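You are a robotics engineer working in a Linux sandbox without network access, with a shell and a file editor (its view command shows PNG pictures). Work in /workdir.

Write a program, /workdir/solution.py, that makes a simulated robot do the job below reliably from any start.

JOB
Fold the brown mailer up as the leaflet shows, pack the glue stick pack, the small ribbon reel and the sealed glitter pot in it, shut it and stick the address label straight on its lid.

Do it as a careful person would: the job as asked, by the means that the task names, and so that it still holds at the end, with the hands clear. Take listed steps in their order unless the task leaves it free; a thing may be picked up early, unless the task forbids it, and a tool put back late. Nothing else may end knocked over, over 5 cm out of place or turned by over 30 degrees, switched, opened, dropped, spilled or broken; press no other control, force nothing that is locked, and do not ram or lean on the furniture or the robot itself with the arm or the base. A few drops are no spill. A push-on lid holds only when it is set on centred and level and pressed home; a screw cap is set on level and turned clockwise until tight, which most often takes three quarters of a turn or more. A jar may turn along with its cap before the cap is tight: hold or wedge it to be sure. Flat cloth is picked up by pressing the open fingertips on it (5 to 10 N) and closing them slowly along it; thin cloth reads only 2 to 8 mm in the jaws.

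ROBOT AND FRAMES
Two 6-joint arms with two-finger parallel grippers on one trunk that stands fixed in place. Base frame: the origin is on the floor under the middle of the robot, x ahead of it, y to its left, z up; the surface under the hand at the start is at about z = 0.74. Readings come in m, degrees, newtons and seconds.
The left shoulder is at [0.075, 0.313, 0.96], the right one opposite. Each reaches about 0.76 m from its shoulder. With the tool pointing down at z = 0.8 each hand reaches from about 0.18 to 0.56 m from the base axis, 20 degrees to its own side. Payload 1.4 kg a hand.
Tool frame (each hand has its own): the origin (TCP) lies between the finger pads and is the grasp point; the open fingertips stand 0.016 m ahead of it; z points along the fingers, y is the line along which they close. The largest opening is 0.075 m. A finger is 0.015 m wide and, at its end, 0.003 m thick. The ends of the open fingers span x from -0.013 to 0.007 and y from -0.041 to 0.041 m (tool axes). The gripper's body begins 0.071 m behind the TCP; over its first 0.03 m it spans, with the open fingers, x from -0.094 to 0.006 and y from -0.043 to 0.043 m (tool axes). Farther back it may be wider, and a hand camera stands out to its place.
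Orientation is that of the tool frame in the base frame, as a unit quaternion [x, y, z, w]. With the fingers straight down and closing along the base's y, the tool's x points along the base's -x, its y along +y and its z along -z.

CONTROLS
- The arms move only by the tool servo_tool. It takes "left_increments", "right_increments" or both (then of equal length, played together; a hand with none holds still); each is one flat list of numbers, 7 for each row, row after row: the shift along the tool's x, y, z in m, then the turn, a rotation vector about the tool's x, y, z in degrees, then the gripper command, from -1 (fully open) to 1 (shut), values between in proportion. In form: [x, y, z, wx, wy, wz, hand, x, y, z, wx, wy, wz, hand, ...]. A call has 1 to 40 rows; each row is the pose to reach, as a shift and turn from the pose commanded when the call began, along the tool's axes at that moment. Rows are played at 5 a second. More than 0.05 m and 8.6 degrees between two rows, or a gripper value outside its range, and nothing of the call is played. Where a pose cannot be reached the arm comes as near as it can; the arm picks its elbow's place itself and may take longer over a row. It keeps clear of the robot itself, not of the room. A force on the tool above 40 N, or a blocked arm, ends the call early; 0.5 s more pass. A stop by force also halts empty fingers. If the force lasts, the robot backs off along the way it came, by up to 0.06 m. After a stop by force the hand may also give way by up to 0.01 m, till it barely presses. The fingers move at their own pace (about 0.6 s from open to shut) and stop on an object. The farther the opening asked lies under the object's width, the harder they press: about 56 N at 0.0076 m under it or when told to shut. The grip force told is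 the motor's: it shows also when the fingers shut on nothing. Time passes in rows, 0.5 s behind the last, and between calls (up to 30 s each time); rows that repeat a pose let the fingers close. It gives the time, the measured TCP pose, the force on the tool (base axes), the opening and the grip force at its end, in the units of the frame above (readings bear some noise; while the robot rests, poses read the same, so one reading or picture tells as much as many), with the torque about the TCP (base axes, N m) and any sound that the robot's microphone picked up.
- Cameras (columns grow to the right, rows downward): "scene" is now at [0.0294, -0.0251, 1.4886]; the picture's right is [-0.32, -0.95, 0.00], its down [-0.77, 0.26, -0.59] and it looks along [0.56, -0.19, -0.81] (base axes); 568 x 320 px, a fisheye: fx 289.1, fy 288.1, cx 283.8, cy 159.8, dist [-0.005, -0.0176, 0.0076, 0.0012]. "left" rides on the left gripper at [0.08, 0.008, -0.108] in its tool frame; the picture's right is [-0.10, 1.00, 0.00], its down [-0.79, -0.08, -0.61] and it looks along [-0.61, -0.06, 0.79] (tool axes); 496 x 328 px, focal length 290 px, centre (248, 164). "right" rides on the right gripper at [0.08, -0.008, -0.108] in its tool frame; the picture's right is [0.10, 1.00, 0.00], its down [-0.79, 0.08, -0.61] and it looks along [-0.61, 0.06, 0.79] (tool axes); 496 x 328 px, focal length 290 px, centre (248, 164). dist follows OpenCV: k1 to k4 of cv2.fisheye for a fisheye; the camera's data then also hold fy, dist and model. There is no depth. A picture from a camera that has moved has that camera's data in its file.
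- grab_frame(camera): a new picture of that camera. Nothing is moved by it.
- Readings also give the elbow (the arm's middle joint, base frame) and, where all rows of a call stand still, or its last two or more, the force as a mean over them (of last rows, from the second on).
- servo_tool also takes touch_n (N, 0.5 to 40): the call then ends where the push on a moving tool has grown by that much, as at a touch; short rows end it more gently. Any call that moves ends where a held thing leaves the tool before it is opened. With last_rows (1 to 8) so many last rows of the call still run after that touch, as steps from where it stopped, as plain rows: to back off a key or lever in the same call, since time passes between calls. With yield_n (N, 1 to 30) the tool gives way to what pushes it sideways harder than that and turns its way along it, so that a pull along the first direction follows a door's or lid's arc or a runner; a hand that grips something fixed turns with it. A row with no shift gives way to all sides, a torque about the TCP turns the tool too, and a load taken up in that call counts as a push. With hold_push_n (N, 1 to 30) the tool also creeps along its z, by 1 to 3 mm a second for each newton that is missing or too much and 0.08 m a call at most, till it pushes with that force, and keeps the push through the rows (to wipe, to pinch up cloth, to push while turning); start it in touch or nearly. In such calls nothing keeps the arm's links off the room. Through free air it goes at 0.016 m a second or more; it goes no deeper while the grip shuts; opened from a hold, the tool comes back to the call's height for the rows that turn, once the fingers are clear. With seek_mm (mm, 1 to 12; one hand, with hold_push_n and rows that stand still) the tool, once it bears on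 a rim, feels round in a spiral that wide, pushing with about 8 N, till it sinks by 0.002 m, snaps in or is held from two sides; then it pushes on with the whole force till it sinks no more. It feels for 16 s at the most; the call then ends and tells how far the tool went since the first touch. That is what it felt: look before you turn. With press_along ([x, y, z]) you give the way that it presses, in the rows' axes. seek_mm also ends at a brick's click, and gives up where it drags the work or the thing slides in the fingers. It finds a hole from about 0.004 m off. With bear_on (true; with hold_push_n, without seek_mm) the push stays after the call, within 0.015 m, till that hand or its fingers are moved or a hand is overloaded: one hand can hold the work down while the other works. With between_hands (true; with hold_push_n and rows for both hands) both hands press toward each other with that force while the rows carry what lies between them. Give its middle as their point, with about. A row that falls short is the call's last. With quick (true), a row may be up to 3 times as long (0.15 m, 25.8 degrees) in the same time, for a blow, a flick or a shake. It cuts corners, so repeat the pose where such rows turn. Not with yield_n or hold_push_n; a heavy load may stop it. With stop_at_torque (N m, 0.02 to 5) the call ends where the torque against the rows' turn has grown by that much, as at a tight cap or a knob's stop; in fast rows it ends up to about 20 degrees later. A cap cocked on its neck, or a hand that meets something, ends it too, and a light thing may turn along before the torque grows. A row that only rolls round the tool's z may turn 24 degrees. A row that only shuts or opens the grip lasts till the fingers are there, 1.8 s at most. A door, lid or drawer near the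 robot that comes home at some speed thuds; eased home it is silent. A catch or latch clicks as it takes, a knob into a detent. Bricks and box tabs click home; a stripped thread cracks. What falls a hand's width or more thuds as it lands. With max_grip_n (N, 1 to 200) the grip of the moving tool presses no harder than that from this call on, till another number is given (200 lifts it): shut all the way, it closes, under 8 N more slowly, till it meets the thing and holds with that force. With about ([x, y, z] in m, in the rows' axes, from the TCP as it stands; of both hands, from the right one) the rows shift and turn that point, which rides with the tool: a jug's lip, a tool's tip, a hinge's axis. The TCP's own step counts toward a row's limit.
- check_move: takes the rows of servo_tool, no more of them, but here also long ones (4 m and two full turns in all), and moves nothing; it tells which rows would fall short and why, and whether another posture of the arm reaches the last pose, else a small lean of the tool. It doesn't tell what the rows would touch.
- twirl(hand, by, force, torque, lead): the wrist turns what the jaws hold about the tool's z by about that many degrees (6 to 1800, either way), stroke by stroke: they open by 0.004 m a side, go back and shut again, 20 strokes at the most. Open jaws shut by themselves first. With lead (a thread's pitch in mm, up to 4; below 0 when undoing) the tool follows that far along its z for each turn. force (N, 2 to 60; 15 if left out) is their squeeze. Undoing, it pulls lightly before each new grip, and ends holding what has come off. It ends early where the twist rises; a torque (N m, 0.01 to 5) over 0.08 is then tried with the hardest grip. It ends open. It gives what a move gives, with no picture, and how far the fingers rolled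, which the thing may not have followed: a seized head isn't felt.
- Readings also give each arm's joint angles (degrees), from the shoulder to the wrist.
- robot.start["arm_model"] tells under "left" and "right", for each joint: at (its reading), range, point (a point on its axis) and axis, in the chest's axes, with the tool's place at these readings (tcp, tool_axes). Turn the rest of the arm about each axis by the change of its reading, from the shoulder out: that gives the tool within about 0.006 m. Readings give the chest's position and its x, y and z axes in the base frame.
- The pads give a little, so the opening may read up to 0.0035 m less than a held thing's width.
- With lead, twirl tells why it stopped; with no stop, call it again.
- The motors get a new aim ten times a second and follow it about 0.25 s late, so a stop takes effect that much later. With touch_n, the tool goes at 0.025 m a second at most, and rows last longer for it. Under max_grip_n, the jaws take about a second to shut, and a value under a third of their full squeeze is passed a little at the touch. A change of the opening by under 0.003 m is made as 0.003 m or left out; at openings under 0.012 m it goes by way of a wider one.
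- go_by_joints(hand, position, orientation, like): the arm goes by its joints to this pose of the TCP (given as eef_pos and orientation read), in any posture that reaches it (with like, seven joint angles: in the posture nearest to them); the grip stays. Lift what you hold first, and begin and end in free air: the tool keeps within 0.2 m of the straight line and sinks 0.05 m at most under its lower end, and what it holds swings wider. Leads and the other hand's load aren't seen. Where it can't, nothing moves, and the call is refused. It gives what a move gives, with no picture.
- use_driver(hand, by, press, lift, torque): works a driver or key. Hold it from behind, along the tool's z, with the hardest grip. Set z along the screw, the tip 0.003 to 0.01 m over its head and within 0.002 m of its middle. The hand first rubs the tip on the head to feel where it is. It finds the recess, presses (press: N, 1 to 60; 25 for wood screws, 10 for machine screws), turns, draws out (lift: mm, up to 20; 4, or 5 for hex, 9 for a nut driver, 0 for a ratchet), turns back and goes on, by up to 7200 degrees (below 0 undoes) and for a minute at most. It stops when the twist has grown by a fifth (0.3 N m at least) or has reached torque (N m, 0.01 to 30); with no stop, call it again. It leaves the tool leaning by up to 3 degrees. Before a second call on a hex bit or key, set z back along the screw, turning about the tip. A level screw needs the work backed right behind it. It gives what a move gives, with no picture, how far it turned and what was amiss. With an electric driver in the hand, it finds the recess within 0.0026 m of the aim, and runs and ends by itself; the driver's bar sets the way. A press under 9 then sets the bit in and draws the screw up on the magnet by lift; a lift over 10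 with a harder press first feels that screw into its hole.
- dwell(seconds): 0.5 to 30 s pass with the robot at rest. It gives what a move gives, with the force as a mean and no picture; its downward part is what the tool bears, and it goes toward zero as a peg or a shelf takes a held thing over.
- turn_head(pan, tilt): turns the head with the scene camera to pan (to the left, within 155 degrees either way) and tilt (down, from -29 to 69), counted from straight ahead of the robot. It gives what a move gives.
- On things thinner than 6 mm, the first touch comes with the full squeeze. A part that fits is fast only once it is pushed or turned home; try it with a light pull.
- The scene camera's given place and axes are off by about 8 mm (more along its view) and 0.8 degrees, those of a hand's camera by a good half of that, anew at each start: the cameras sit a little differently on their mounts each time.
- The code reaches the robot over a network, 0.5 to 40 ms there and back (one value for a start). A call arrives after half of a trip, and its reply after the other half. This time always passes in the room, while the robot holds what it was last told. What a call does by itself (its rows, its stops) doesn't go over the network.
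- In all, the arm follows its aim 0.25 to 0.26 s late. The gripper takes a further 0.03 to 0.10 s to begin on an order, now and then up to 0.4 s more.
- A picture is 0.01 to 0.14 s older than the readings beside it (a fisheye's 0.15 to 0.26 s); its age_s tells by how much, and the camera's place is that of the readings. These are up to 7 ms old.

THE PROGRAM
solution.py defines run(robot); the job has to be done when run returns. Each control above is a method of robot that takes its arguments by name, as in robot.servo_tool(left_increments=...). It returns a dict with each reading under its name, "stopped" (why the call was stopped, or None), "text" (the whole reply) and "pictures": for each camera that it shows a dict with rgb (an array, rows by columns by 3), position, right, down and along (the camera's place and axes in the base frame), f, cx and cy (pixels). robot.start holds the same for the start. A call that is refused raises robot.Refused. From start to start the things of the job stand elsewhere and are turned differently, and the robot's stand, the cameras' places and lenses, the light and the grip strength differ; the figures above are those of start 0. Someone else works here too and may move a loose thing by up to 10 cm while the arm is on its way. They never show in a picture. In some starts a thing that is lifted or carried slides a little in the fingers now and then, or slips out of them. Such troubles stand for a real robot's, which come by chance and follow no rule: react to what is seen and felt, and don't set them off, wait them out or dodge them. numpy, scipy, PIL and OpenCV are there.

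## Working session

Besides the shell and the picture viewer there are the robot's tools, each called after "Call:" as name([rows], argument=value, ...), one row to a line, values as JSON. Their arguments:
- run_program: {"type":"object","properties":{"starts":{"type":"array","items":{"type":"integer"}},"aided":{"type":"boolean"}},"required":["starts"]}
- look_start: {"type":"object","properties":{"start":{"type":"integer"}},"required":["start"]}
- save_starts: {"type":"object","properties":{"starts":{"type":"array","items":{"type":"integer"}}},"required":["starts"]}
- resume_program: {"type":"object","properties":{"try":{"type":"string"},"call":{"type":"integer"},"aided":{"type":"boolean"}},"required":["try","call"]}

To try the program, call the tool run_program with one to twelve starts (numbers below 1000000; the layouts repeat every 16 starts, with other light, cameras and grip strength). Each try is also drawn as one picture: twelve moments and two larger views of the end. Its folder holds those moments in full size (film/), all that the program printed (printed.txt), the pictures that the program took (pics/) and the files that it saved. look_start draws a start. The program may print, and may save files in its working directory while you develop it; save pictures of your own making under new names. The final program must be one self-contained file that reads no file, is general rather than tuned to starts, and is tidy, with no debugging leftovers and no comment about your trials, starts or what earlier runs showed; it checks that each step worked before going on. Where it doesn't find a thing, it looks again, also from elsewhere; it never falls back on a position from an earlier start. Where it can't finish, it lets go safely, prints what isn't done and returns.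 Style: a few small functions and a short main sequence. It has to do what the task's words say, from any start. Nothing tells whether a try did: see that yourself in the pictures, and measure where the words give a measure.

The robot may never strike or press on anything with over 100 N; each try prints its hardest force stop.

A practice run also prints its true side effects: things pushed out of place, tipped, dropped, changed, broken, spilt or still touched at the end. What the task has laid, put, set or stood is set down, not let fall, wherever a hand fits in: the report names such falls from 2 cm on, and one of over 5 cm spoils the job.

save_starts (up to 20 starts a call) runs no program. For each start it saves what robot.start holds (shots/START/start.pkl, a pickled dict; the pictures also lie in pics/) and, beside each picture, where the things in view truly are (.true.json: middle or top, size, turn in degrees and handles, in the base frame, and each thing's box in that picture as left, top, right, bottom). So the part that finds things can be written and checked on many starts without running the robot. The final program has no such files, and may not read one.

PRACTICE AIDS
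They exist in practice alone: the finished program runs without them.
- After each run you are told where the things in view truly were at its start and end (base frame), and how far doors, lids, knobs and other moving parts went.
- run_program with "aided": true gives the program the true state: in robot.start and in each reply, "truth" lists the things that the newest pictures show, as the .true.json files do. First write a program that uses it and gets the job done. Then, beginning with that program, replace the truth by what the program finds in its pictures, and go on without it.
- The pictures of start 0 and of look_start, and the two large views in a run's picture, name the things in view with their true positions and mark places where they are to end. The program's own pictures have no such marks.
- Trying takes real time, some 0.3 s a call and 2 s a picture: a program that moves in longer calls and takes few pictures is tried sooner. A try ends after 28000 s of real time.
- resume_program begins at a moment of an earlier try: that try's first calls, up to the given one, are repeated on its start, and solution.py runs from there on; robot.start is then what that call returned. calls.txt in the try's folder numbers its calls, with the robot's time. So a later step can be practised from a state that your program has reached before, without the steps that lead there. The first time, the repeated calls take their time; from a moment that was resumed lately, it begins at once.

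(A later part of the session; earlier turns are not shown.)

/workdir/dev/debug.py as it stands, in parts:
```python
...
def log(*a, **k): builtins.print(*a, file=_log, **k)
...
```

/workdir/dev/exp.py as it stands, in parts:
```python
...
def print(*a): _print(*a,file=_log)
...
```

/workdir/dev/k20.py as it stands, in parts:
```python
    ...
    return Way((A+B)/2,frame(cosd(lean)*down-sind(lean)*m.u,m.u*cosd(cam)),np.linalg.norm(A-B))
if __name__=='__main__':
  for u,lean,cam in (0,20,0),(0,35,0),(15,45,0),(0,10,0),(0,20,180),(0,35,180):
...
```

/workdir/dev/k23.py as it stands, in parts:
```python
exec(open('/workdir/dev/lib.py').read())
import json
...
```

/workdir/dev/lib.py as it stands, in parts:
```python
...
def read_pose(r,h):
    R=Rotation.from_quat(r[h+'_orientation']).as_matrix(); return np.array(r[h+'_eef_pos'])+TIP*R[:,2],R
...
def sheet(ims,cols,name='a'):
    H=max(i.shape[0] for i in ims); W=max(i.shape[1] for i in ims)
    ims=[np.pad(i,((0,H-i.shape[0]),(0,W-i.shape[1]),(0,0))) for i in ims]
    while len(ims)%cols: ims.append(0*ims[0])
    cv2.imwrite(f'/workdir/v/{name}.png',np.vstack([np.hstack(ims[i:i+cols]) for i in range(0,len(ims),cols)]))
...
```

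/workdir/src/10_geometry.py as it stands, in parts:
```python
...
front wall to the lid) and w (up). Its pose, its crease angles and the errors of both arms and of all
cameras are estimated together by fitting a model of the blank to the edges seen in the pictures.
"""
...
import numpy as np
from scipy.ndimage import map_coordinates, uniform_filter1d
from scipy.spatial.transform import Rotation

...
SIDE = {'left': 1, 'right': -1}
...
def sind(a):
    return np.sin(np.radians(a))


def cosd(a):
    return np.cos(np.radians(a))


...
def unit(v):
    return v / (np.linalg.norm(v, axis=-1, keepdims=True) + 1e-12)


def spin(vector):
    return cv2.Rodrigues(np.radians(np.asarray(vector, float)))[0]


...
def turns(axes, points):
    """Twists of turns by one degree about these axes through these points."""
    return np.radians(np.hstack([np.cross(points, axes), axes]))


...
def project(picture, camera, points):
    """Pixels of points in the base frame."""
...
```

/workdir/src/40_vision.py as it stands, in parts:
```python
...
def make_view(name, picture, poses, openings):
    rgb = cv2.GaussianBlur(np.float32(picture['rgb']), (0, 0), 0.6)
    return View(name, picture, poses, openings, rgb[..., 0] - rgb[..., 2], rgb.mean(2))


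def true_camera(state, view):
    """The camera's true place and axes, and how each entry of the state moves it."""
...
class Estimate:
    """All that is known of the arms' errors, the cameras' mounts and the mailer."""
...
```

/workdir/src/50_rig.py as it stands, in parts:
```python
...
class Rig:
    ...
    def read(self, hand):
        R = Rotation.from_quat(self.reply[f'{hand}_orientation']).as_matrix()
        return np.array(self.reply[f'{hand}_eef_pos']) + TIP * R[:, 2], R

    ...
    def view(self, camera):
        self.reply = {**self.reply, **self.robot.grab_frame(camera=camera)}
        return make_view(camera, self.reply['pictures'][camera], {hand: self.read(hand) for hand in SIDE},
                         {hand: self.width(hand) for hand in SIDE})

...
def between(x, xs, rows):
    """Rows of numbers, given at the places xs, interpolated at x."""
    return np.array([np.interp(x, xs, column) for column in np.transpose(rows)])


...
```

```bash
cd /workdir && python3 - <<'E'
import json,cv2,numpy as np
rows=[]
for n in ('glue stick pack','small ribbon reel','sealed glitter pot','address label'):
    row=[]
    for s in range(16):
        im=cv2.imread(f'shots/{s}/pics/000_scene.png'); T={t['name']:t for t in json.load(open(f'shots/{s}/pics/000_scene.true.json'))['things']}
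        c=np.zeros((112,112,3),np.uint8)
        if n in T:
            b=T[n]['box']; r=28 if 'label' in n or 'pack' in n else 19
            c=cv2.resize(cv2.getRectSubPix(im,(2*r,2*r),((b[0]+b[2])/2,(b[1]+b[3])/2)),(112,112),interpolation=cv2.INTER_CUBIC)
        row.append(c)
    rows.append(np.hstack(row))
cv2.imwrite('v/a.png',np.clip(np.vstack(rows)*1.4,0,255).astype(np.uint8))
E
```

```text
Traceback (most recent call last):
  File "<stdin>", line 9, in <module>
KeyError: 'box'
```

View /workdir/v/a.png

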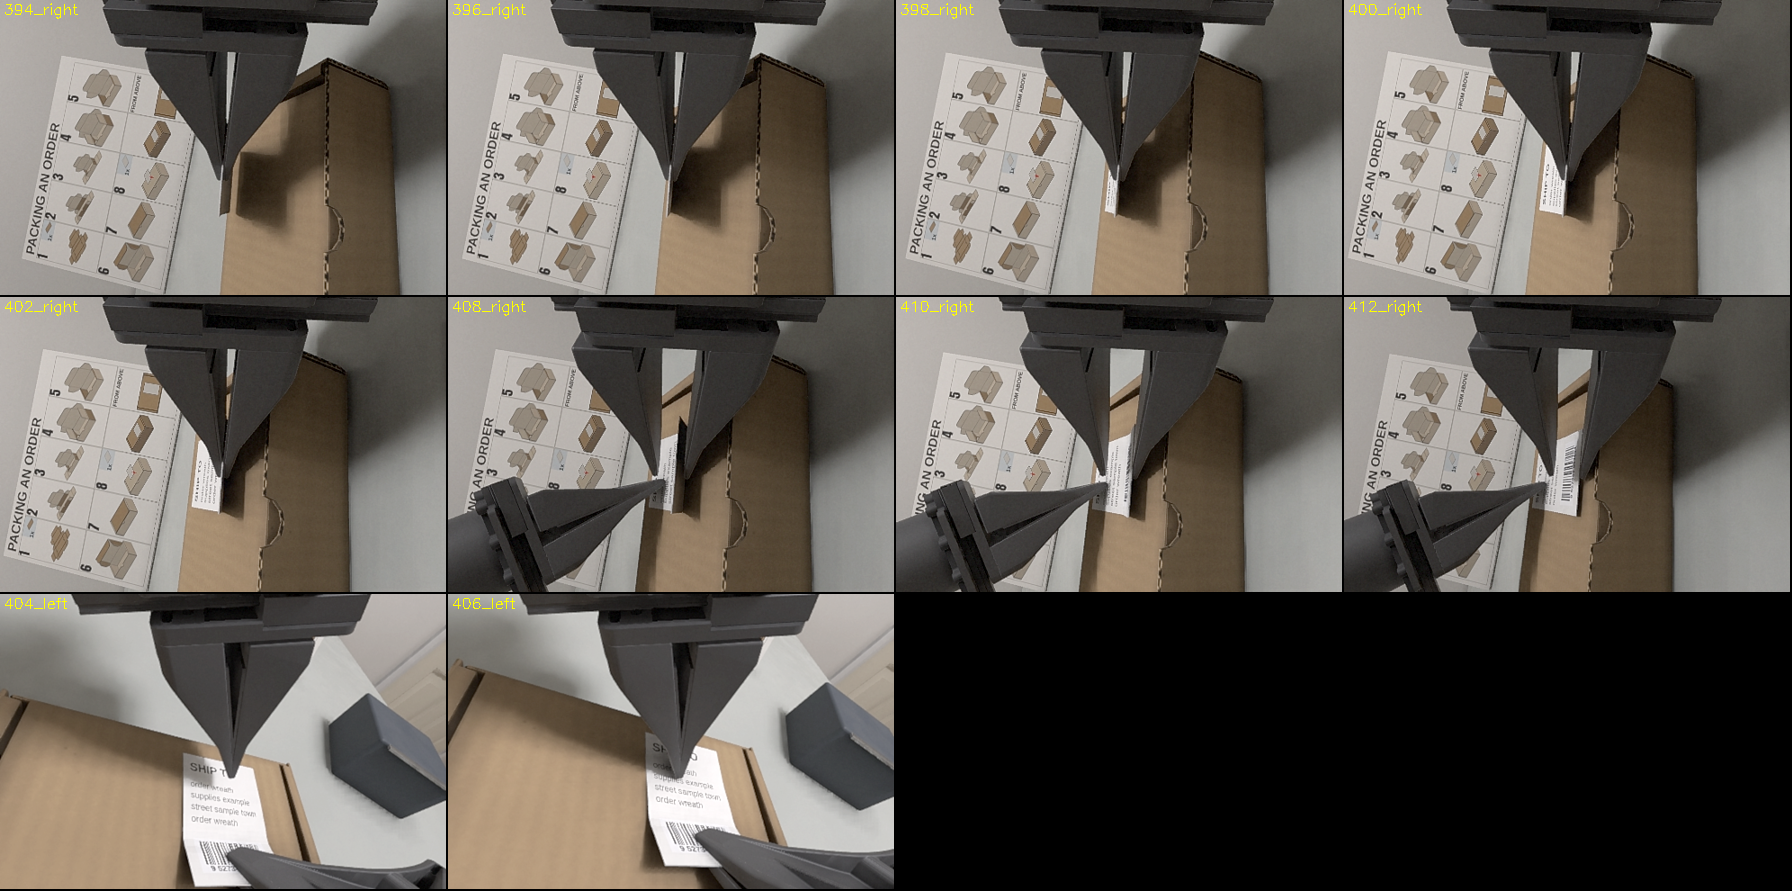

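```bash
cd /workdir && python3 - <<'E'
import json,cv2,numpy as np
rows=[]
for cam in 'scene','left':
  for n in ('glue stick pack','small ribbon reel','sealed glitter pot','address label')[:4 if cam=='scene' else 3]:
    row=[]
    for s in range(16):
        im=cv2.imread(f'shots/{s}/pics/000_{cam}.png'); T={t['name']:t for t in json.load(open(f'shots/{s}/pics/000_{cam}.true.json'))['things']}
        c=np.zeros((112,112,3),np.uint8)
        if 'box' in T.get(n,{}):
            b=T[n]['box']; r=(28 if 'label' in n or 'pack' in n else 19)*(1 if cam=='scene' else 3)
            c=cv2.resize(cv2.getRectSubPix(im,(2*r,2*r),((b[0]+b[2])/2,(b[1]+b[3])/2)),(112,112),interpolation=cv2.INTER_CUBIC)
        row.append(c)
    rows.append(np.hstack(row))
cv2.imwrite('v/a.png',np.clip(np.vstack(rows)*1.4,0,255).astype(np.uint8))
E
```

```text
(no output)
```

View /workdir/v/a.png

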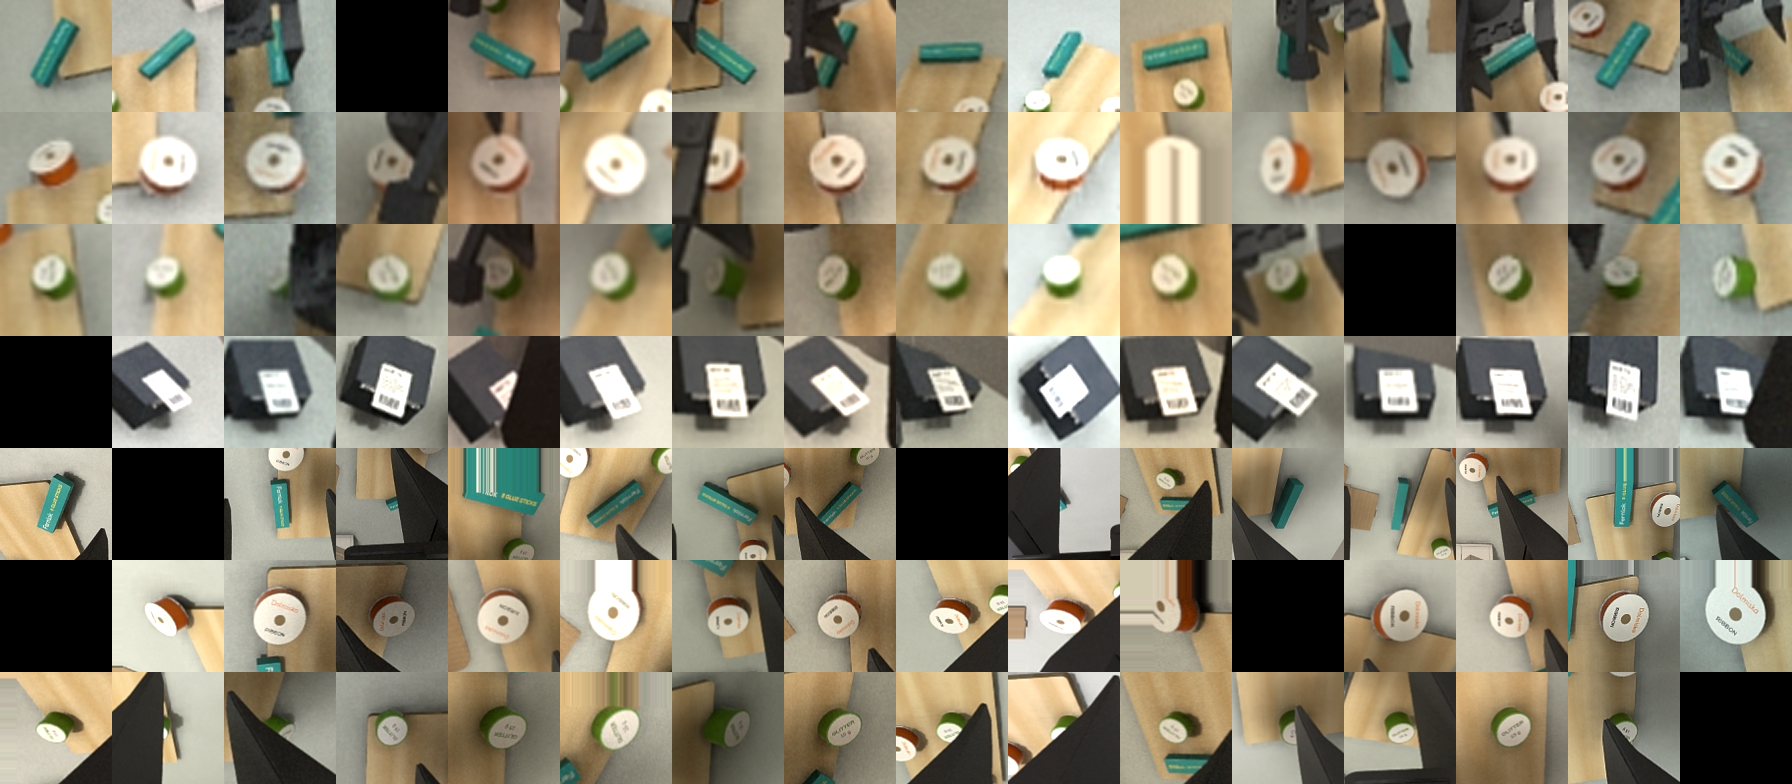

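```bash
cd /workdir && cat > src/45_things.py <<'E'


# ---------------------------------------------------------------- finding the items and the label

Thing = namedtuple('Thing', 'name corners tint least_tint white')
Sight = namedtuple('Sight', 'centre R fit')


def block(*size):
    return np.array([(x, y, z) for x in (-1, 1) for y in (-1, 1) for z in (-1, 1)]) * size / 2


def drum(diameter, height):
    return np.array([(cosd(a), sind(a), z) for a in range(0, 360, 12) for z in (-1, 1)]) * [diameter, diameter, height] / 2


PACK = Thing('glue stick pack', block(0.028, 0.104, 0.018), lambda warm, yellow: (warm < -0.4) & (yellow < 0.4), 0.5, False)
REEL = Thing('ribbon reel', drum(0.054, 0.024), lambda warm, yellow: warm > 0.5, 0, True)
POT = Thing('glitter pot', drum(0.04, 0.026), lambda warm, yellow: (warm < -0.03) & (yellow > 0.4), 0.1, True)
LABEL = Thing('label', block(0.05, 0.075, 0), lambda warm, yellow: warm > 9, 0, True)


def outlines(view, camera, thing, height, cell=0.001):
    """The outlines of blobs in the thing's colours, as they would lie on a plane at this height."""
    corner = np.array([0.12, -0.65])
    cells = np.stack(np.meshgrid(np.arange(640), np.arange(1300)), -1) * cell + corner
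    pixels = np.float32(project(view.picture, camera, np.dstack([cells, np.full(cells.shape[:2], height)])))
    red, green, blue = cv2.split(np.log(cv2.remap(np.float32(view.picture['rgb']), pixels, None, cv2.INTER_LINEAR) + 8))
    tinted = thing.tint(red - green, green - blue)
    tinted = cv2.morphologyEx(np.uint8(tinted), cv2.MORPH_OPEN, np.ones((3, 3)))
    for level in blue.max() - np.arange(0.08, 1.2, 0.07) if thing.white else [np.inf]:
        mask = cv2.morphologyEx(tinted | (blue > level), cv2.MORPH_CLOSE, np.ones((9, 9)))
        for outline in cv2.findContours(mask, cv2.RETR_LIST, cv2.CHAIN_APPROX_NONE)[0]:
            x, y, w, h = cv2.boundingRect(outline)
            if 25 < max(w, h) < 170 and tinted[y:y + h, x:x + w].sum() >= thing.least_tint * -cv2.contourArea(outline, True) > -1e-9:
                yield np.float32(outline[:, 0] * cell + corner)


def shadow(points, eye, height):
    """The convex outline that these points cover, seen from the eye, on a plane at this height."""
    flat = eye[:2] + (points - eye)[:, :2] * (height - eye[2]) / (points - eye)[:, 2:]
    return flat[cv2.convexHull(np.float32(flat), returnPoints=False)[:, 0]]


def beyond(hull, points):
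    out = unit(np.roll(hull, -1, 0) - hull) @ [[0, -1], [1, 0]]
    return (points @ out.T - (hull * out).sum(1)).max(1)


def fit_outline(thing, outline, eye, height, tilt, spread):
    """The pose in which the thing would show this outline, and how well it does (0 to 1)."""
    middle, size, angle = cv2.minAreaRect(outline)
    centre, R = np.r_[middle, height], spin(((angle + 90 * (size[0] > size[1])) % 180 - 180) * Z) @ spin(tilt * X)
    spread, points = np.r_[0.02, 0.02, spread], outline[::max(1, len(outline) // 60)]
    hull = lambda change: shadow(centre + change[:3] + thing.corners @ (R @ spin(change[3:])).T, eye, height)
    misfit = lambda change: np.r_[np.arctan(beyond(hull(change * spread), points) / 0.002), change]
    change = least_squares(misfit, np.zeros(6), diff_step=None, max_nfev=25).x
    areas = [cv2.contourArea(np.float32(shape)) for shape in (outline, hull(change * spread))]
    fit = np.exp(-(beyond(hull(change * spread), points) / 0.003) ** 2).mean() * min(areas) / max(areas) - 0.02 * change @ change
    change = change * spread
    return Sight(centre + change[:3], R @ spin(change[3:]), fit)


def sight(state, view, thing, height, tilt=0, spread=(0.005, 12, 20, 20)):
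    """Where the thing is in this picture, if it is to be seen. It is expected at about this height and tilt."""
    camera, size = true_camera(state, view)[0], np.ptp(thing.corners, axis=0)
    sights = [fit_outline(thing, outline, camera[0], height, tilt, spread) for outline in outlines(view, camera, thing, height)
              if 0.5 < cv2.contourArea(outline) / size[0] / size[1] < 2.2 and 0.8 < max(cv2.minAreaRect(outline)[1]) / size[1] < 1.8]
    return max((seen for seen in sights if seen.fit > 0.55), key=lambda seen: seen.fit, default=None)
E
sed -i 's/^from scipy.spatial.transform/from scipy.optimize import least_squares\n&/; s/map_coordinates, uniform_filter1d/map_coordinates/' src/10_geometry.py
cat > dev/t1.py <<'E'
exec(open('/workdir/dev/lib.py').read())
import json
TH={'glue stick pack':PACK,'small ribbon reel':REEL,'sealed glitter pot':POT,'address label':LABEL}
def yaw(R): return np.degrees(np.arctan2(R[1,0],R[0,0]))
def report(state,v,T,names):
    o=''
    for n in names:
        th=TH[n]; t=T.get(n); t0=time.time()
        s=sight(state,v,th,0.815,0,(0.002,2,2,20)) if th is LABEL else sight(state,v,th,0.762)
        vis='box' in (t or {})
        if s is None: o+=f" {n.split()[-1]}:{'none' if vis else '-'}"; continue
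        e=(s.centre-t['centre'])*1000 if t else s.centre*0
        o+=f" {n.split()[-1]}:({e[0]:.0f},{e[1]:.0f},{e[2]:.0f})"+(f"y{(yaw(s.R)-t['yaw']+(90 if th is PACK else 0)+90)%180-90:.0f}" if th in (PACK,LABEL) and t else '')+f" f{s.fit:.2f}{'' if vis else '!'}"
    return o+f' {time.time()-t0:.1f}s'
if __name__=='__main__':
  for s in range(16):
    st=pickle.load(open(f'/workdir/shots/{s}/start.pkl','rb')); A={}
    for cam in 'scene','left','right': A.update({t['name']:{k:v for k,v in t.items() if k!='box'} for t in json.load(open(f'/workdir/shots/{s}/pics/000_{cam}.true.json'))['things']})
    for cam in 'scene','left':
        T={**A,**{t['name']:t for t in json.load(open(f'/workdir/shots/{s}/pics/000_{cam}.true.json'))['things']}}
        v=make_view(cam,st['pictures'][cam],{h:read_pose(st,h) for h in SIDE},{h:0.075 for h in SIDE})
        print(s,cam[0],report(Estimate().state,v,T,list(TH)[:4 if cam=='scene' else 3]),flush=True)
E
sed -i 's/if th in (PACK,LABEL) and t/if (th is PACK or th is LABEL) and t/' dev/t1.py; time python3 dev/t1.py
```

```text
0 s  pack:(2,10,-4)y4 f0.86 reel:none pot:(10,9,-6) f0.72 label:- 0.3s
0 l  pack:(-11,5,-1)y-0 f0.85 reel:- pot:none 0.1s
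1 s  pack:(-13,-8,0)y26 f0.79 reel:none pot:none label:(-1,3,-0)y0 f0.93 0.3s
1 l  pack:- reel:(-110,508,4) f0.61 pot:none 0.1s
2 s  pack:none reel:none pot:none label:(11,6,0)y0 f0.97 0.5s
2 l  pack:(-4,2,-7)y1 f0.82 reel:(2,1,-15) f0.64 pot:none 0.1s
3 s  pack:- reel:none pot:(-1,9,-6) f0.72 label:(-10,9,-0)y-0 f0.97 0.5s
3 l  pack:none reel:none pot:(10,1,-9) f0.82 0.2s
4 s  pack:(2,-8,0)y-2 f0.66 reel:none pot:none label:none 0.3s
4 l  pack:none reel:(8,-2,-12) f0.73 pot:(0,4,-10) f0.82 0.2s
5 s  pack:none reel:(-5,-2,-3) f0.90 pot:none label:(-10,-1,0)y1 f0.94 0.7s
5 l  pack:(-13,2,-8)y3 f0.80 reel:(-8,-9,-4) f0.72 pot:(-17,0,-10) f0.75 0.2s
6 s  pack:(-13,-11,1)y-1 f0.74 reel:none pot:none label:(-10,-8,0)y-0 f0.97 0.5s
6 l  pack:(10,-1,-1)y-3 f0.91 reel:(21,4,-6) f0.77 pot:none 0.3s
7 s  pack:none reel:(23,14,-3) f0.59 pot:none label:(9,-1,0)y-1 f0.95 0.4s
7 l  pack:(4,7,-4)y-4 f0.81 reel:(7,-5,-3) f0.61 pot:(-1,3,-8) f0.84 0.1s
8 s  pack:(2,5,-0)y-24 f0.80 reel:(12,10,-5) f0.69 pot:(8,10,-6) f0.69 label:(-8,7,-0)y0 f0.95 0.3s
8 l  pack:- reel:(-2,-53,-7) f0.73 pot:(-4,-44,-9) f0.55 0.2s
9 s  pack:(-2,3,3)y-2 f0.70 reel:(6,9,-3) f0.62 pot:(4,10,-6) f0.60 label:(-0,6,-0)y-0 f0.94 0.5s
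9 l  pack:none reel:(-13,-38,-9) f0.66 pot:none 0.1s
10 s  pack:none reel:none pot:(7,15,-5) f0.67 label:(4,10,-0)y0 f0.98 0.5s
10 l  pack:none reel:none pot:(5,15,-9) f0.68 0.2s
11 s  pack:none reel:none pot:none label:(-1,11,0)y-1 f0.97 0.6s
11 l  pack:(-6,-24,6)y6 f0.69 reel:- pot:none 0.1s
12 s  pack:none reel:none pot:- label:(29,-9,0)y2 f0.96 0.3s
12 l  pack:none reel:none pot:none 0.1s
13 s  pack:(-7,-6,1)y-7 f0.63 reel:none pot:none label:(-10,3,-0)y-1 f0.97 0.7s
13 l  pack:none reel:none pot:(14,-16,-8) f0.68 0.2s
14 s  pack:(-14,2,0)y1 f0.88 reel:none pot:(-13,6,-6) f0.57 label:(-9,9,-0)y0 f0.95 0.2s
14 l  pack:none reel:(-13,-9,-9) f0.75 pot:none 0.1s
15 s  pack:none reel:(19,-8,-3) f0.64 pot:(12,-16,1) f0.64 label:(7,-4,0)y-1 f0.81 0.4s
15 l  pack:(-10,4,-4)y3 f0.92 reel:(-1,-8,-3) f0.80 pot:- 0.1s
real	0m29.132s
user	0m26.240s
sys	0m2.943s
```

```bash
cd /workdir && cat > dev/t2.py <<'E'
__name__='x'
exec(open('/workdir/dev/t1.py').read())
def crop(state,v,th,c,height=0.762,**kw):
    cam=true_camera(state,v)[0]; n=200; cell=0.0007
    g=(np.stack(np.meshgrid(np.arange(n),np.arange(n)),-1)-n/2)*cell+c[:2]
    px=np.float32(project(v.picture,cam,np.dstack([g,np.full((n,n),height)])))
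    im=np.clip(cv2.remap(v.picture['rgb'],px,None,cv2.INTER_LINEAR)[...,::-1]*1.3,0,255).astype(np.uint8)
    P=lambda q:np.int32((q-c[:2])/cell+n/2)
    size=np.ptp(th.corners,axis=0); best=None
    for o in outlines(v,cam,th,height):
        if np.linalg.norm(o.mean(0)-c[:2])<0.04 and 0.3 < cv2.contourArea(o) / size[0] / size[1] < 2.5:
            s=fit_outline(th,o,cam[0],height,0,(0.005, 12, 20, 20))
            if best is None or s.fit>best[0].fit: best=s,o
    if best:
        s,o=best; cv2.polylines(im,[P(o)],True,(255,0,0),1); cv2.polylines(im,[P(shadow(s.centre+th.corners@s.R.T,cam[0],height))],True,(0,0,255),1)
        cv2.putText(im,f'{s.fit:.2f} z{(s.centre[2]-c[2])*1000:.0f}',(3,12),0,0.45,(0,0,0),1)
    return im
ims=[]
for n,L in ('glue stick pack',((1,'scene'),(8,'scene'),(10,'scene'),(5,'scene'),(4,'scene'),(12,'left'),(11,'left'),(7,'left'))),('small ribbon reel',((0,'scene'),(1,'scene'),(2,'scene'),(11,'scene'),(12,'scene'),(12,'left'),(13,'left'),(2,'left'))),('sealed glitter pot',((1,'scene'),(5,'scene'),(7,'scene'),(13,'scene'),(0,'left'),(6,'left'),(4,'left'),(13,'left'))):
    for s,cam in L:
        st=pickle.load(open(f'/workdir/shots/{s}/start.pkl','rb')); T={t['name']:t for t in json.load(open(f'/workdir/shots/{s}/pics/000_{cam}.true.json'))['things']}
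        v=make_view(cam,st['pictures'][cam],{h:read_pose(st,h) for h in SIDE},{h:0.075 for h in SIDE})
        ims.append(crop(Estimate().state,v,TH[n],np.array(T[n]['centre'])))
sheet(ims,8)
E
python3 dev/t2.py
```

```text
(no output)
```

View /workdir/v/a.png

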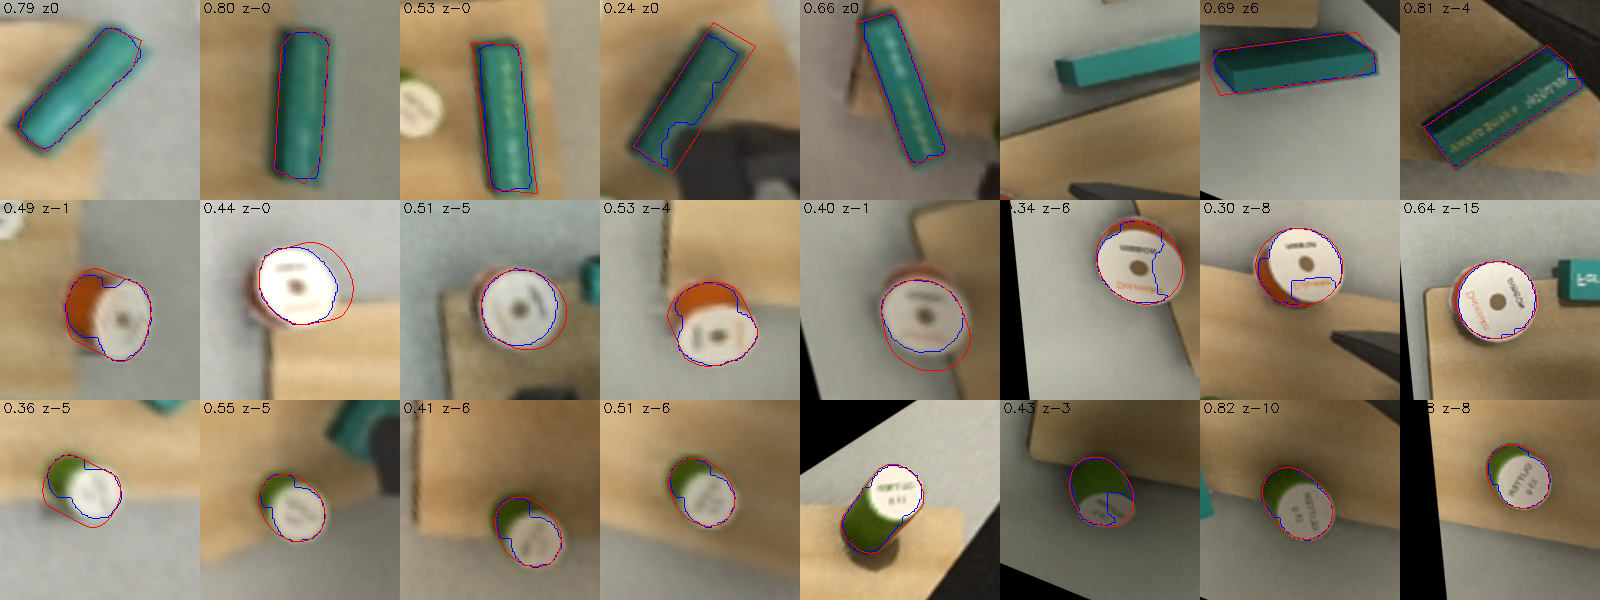

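```bash
cd /workdir && cat > src/45_things.py <<'E'


# ---------------------------------------------------------------- finding the items and the label

# The tint tells the thing's own colour by the logarithms of red to green and of green to blue; the share is
# how much of the thing shows it at least, the rest being white. The spread is that of its height and its turns.
Thing = namedtuple('Thing', 'name corners tint share spread')
Sight = namedtuple('Sight', 'centre R fit')


def block(*size):
    return np.array([(x, y, z) for x in (-1, 1) for y in (-1, 1) for z in (-1, 1)]) * size / 2


def drum(diameter, height):
    return np.array([(cosd(a), sind(a), z) for a in range(0, 360, 12) for z in (-1, 1)]) * [diameter, diameter, height] / 2


PACK = Thing('glue stick pack', block(0.028, 0.104, 0.018), lambda warm, yellow: (warm < -0.3) & (yellow < 0.35), 0.6, (0.004, 4, 40, 20))
REEL = Thing('ribbon reel', drum(0.053, 0.022), lambda warm, yellow: warm > 0.48, 0, (0.004, 15, 15, 1))
POT = Thing('glitter pot', drum(0.039, 0.025), lambda warm, yellow: (warm < 0) & (yellow > 0.35), 0.08, (0.004, 15, 15, 1))
LABEL = Thing('label', block(0.05, 0.075, 0), lambda warm, yellow: warm == np.inf, 0, (0.002, 2, 2, 20))


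def outlines(view, camera, thing, height):
    """The convex outlines of blobs in the thing's colours, as they would lie on a plane at this height."""
    corner, kernel = np.array([0.12, -0.65]), np.ones((9, 9))
    cells = np.stack(np.meshgrid(np.arange(640), np.arange(1300)), -1) / 1000 + corner
    pixels = np.float32(project(view.picture, camera, np.dstack([cells, np.full(cells.shape[:2], height)])))
    red, green, blue = cv2.split(np.log(cv2.remap(np.float32(view.picture['rgb']), pixels, None, cv2.INTER_LINEAR) + 8))
    tinted = cv2.morphologyEx(np.uint8(thing.tint(red - green, green - blue)), cv2.MORPH_OPEN, np.ones((3, 3)))
    for level in blue.max() - np.arange(0.08, 1.3, 0.06) if thing.share < 0.5 else [np.inf]:
        mask = cv2.morphologyEx(cv2.morphologyEx(tinted | (blue > level), cv2.MORPH_CLOSE, kernel), cv2.MORPH_OPEN, kernel)
        for blob in cv2.findContours(mask, cv2.RETR_LIST, cv2.CHAIN_APPROX_SIMPLE)[0]:
            (x, y, w, h), hull, area = cv2.boundingRect(blob), cv2.convexHull(blob), -cv2.contourArea(blob, True)
            if area > 0.75 * cv2.contourArea(hull) and tinted[y:y + h, x:x + w].sum() >= thing.share * area:
                yield np.float32(hull[:, 0] / 1000 + corner)


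def shadow(points, eye, height):
    """The convex outline that these points cover, seen from the eye, on a plane at this height."""
    flat = eye[:2] + (points - eye)[:, :2] * (height - eye[2]) / (points - eye)[:, 2:]
    return flat[cv2.convexHull(np.float32(flat), returnPoints=False)[:, 0]]


def beyond(hull, points):
    out = unit(np.roll(hull, -1, 0) - hull) @ [[0, -1], [1, 0]]
    return (points @ out.T - (hull * out).sum(1)).max(1)


def fit_outline(thing, outline, eye, height, tilt):
    """The pose in which the thing would show this outline, and how well it does (0 to 1)."""
    middle, size, angle = cv2.minAreaRect(outline)
    R, ring = spin(((angle + 90 * (size[0] > size[1])) % 180 - 180) * Z) @ spin(tilt * X), np.vstack([outline, outline[:1]])
    run = np.r_[0, np.cumsum(np.linalg.norm(np.diff(ring, axis=0), axis=1))]
    points, spread = between(np.linspace(0, run[-1], 48), run, ring).T, np.r_[0.02, 0.02, thing.spread]
    pose = lambda change: (np.r_[middle, height] + (change * spread)[:3], R @ spin((change * spread)[3:]))
    hull = lambda change: shadow(pose(change)[0] + thing.corners @ pose(change)[1].T, eye, height)
    best = least_squares(lambda change: np.r_[np.arcsinh(beyond(hull(change), points) / 0.002), change], np.zeros(6), max_nfev=20)
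    areas = [cv2.contourArea(np.float32(shape)) for shape in (outline, hull(best.x))]
    return Sight(*pose(best.x), min(areas) / max(areas) - best.cost / 60)


def sight(state, view, thing, height, tilt=0):
    """Where the thing is in this picture, if it is to be seen. It is expected at about this height and tilt."""
    camera, (width, length, _) = true_camera(state, view)[0], np.ptp(thing.corners, axis=0)
    sights = [fit_outline(thing, outline, camera[0], height, tilt) for outline in outlines(view, camera, thing, height)
              if 0.55 < cv2.contourArea(outline) / width / length < 2.5 and 0.8 < max(cv2.minAreaRect(outline)[1]) / length < 2.2]
    return max((seen for seen in sights if seen.fit > 0.5), key=lambda seen: seen.fit, default=None)
E
sed -i 's/,0.815,0,(0.002,2,2,20))/,0.815)/' dev/t1.py; sed -i 's/,0,(0.005, 12, 20, 20))/,0)/' dev/t2.py; python3 dev/t2.py; time python3 dev/t1.py
```

```text
0 s  pack:(0,7,-0)y3 f0.89 reel:(8,11,1) f0.80 pot:(7,7,-3) f0.95 label:- 0.3s
0 l  pack:(-10,4,-1)y-0 f0.91 reel:- pot:(-8,1,-9) f0.86 0.1s
1 s  pack:(-12,-8,-0)y19 f0.84 reel:(-0,-10,-0) f0.78 pot:(-13,-11,-5) f0.70 label:(-2,3,0)y1 f0.93 0.2s
1 l  pack:- reel:(-19,7,-4) f0.78 pot:none 0.1s
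2 s  pack:(7,4,-0)y3 f0.68 reel:(14,5,-5) f0.67 pot:none label:(11,6,-0)y1 f0.96 0.4s
2 l  pack:(-7,2,-4)y0 f0.91 reel:(-3,-0,-7) f0.87 pot:none 0.1s
3 s  pack:- reel:(38,-712,-2) f0.63 pot:(-3,9,-4) f0.92 label:(-10,9,0)y0 f0.95 0.3s
3 l  pack:none reel:(16,4,-3) f0.95 pot:(7,1,-4) f0.96 0.1s
4 s  pack:(3,-7,-0)y-1 f0.90 reel:(5,-7,-4) f0.77 pot:(4,-7,-6) f0.68 label:(416,989,-0)y65 f0.73 0.3s
4 l  pack:none reel:(3,-3,-2) f0.92 pot:(-3,1,-3) f0.98 0.1s
5 s  pack:(-9,3,-2)y-1 f0.55 reel:(-7,-2,0) f0.97 pot:(-5,6,-5) f0.85 label:(-10,-1,1)y1 f0.90 0.4s
5 l  pack:(-14,0,-3)y2 f0.89 reel:(-8,-9,-2) f0.78 pot:(-18,-2,-4) f0.97 0.1s
6 s  pack:(-13,-10,1)y-1 f0.85 reel:(-9,-13,-3) f0.66 pot:none label:(-10,-8,0)y1 f0.99 0.4s
6 l  pack:(10,-2,-0)y-2 f0.92 reel:(17,4,-3) f0.92 pot:(0,-6,-0) f0.74 0.2s
7 s  pack:none reel:(22,13,-1) f0.79 pot:(20,23,-5) f0.79 label:(8,-1,1)y-1 f0.75 0.3s
7 l  pack:(4,7,-3)y3 f0.91 reel:(5,-6,1) f0.93 pot:(-3,0,-3) f0.97 0.1s
8 s  pack:(3,5,-1)y-14 f0.86 reel:(9,8,-3) f0.78 pot:(6,9,-4) f0.94 label:(-9,7,0)y-0 f0.97 0.3s
8 l  pack:- reel:(-5,-50,-3) f0.92 pot:(-8,-44,-7) f0.62 0.2s
9 s  pack:(-3,3,4)y-3 f0.82 reel:(6,9,-2) f0.77 pot:(3,8,-4) f0.92 label:(-1,6,0)y0 f0.93 0.3s
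9 l  pack:none reel:(-17,-32,-4) f0.92 pot:none 0.1s
10 s  pack:(4,13,-1)y1 f0.80 reel:(130,-652,1) f0.51 pot:(6,14,-4) f0.89 label:(4,10,0)y1 f0.96 0.3s
10 l  pack:none reel:none pot:(4,17,-6) f0.93 0.2s
11 s  pack:none reel:(10,18,-1) f0.82 pot:(12,14,-5) f0.87 label:(-1,11,0)y-1 f0.95 0.3s
11 l  pack:(-1,-24,3)y-1 f0.75 reel:- pot:none 0.1s
12 s  pack:none reel:(18,13,-2) f0.70 pot:- label:(29,-9,1)y2 f0.93 0.4s
12 l  pack:none reel:(23,-28,1) f0.69 pot:(54,-29,5) f0.85 0.1s
13 s  pack:(-5,-8,1)y-3 f0.51 reel:(2,-8,-2) f0.70 pot:(2,-5,-5) f0.84 label:(-10,3,0)y-1 f0.97 0.4s
13 l  pack:none reel:(2,-23,-8) f0.63 pot:(13,-16,-7) f0.89 0.1s
14 s  pack:(-14,3,-1)y4 f0.89 reel:(-11,10,-5) f0.69 pot:(-16,4,-4) f0.93 label:(-8,9,-0)y-1 f0.98 0.3s
14 l  pack:none reel:(-16,-11,-2) f0.88 pot:none 0.1s
15 s  pack:none reel:(19,-8,-2) f0.89 pot:(12,-16,2) f0.90 label:(8,-3,0)y-2 f0.75 0.3s
15 l  pack:(-12,3,-1)y3 f0.94 reel:(-1,-8,-5) f0.89 pot:- 0.1s
real	0m21.664s
user	0m20.725s
sys	0m1.922s
```

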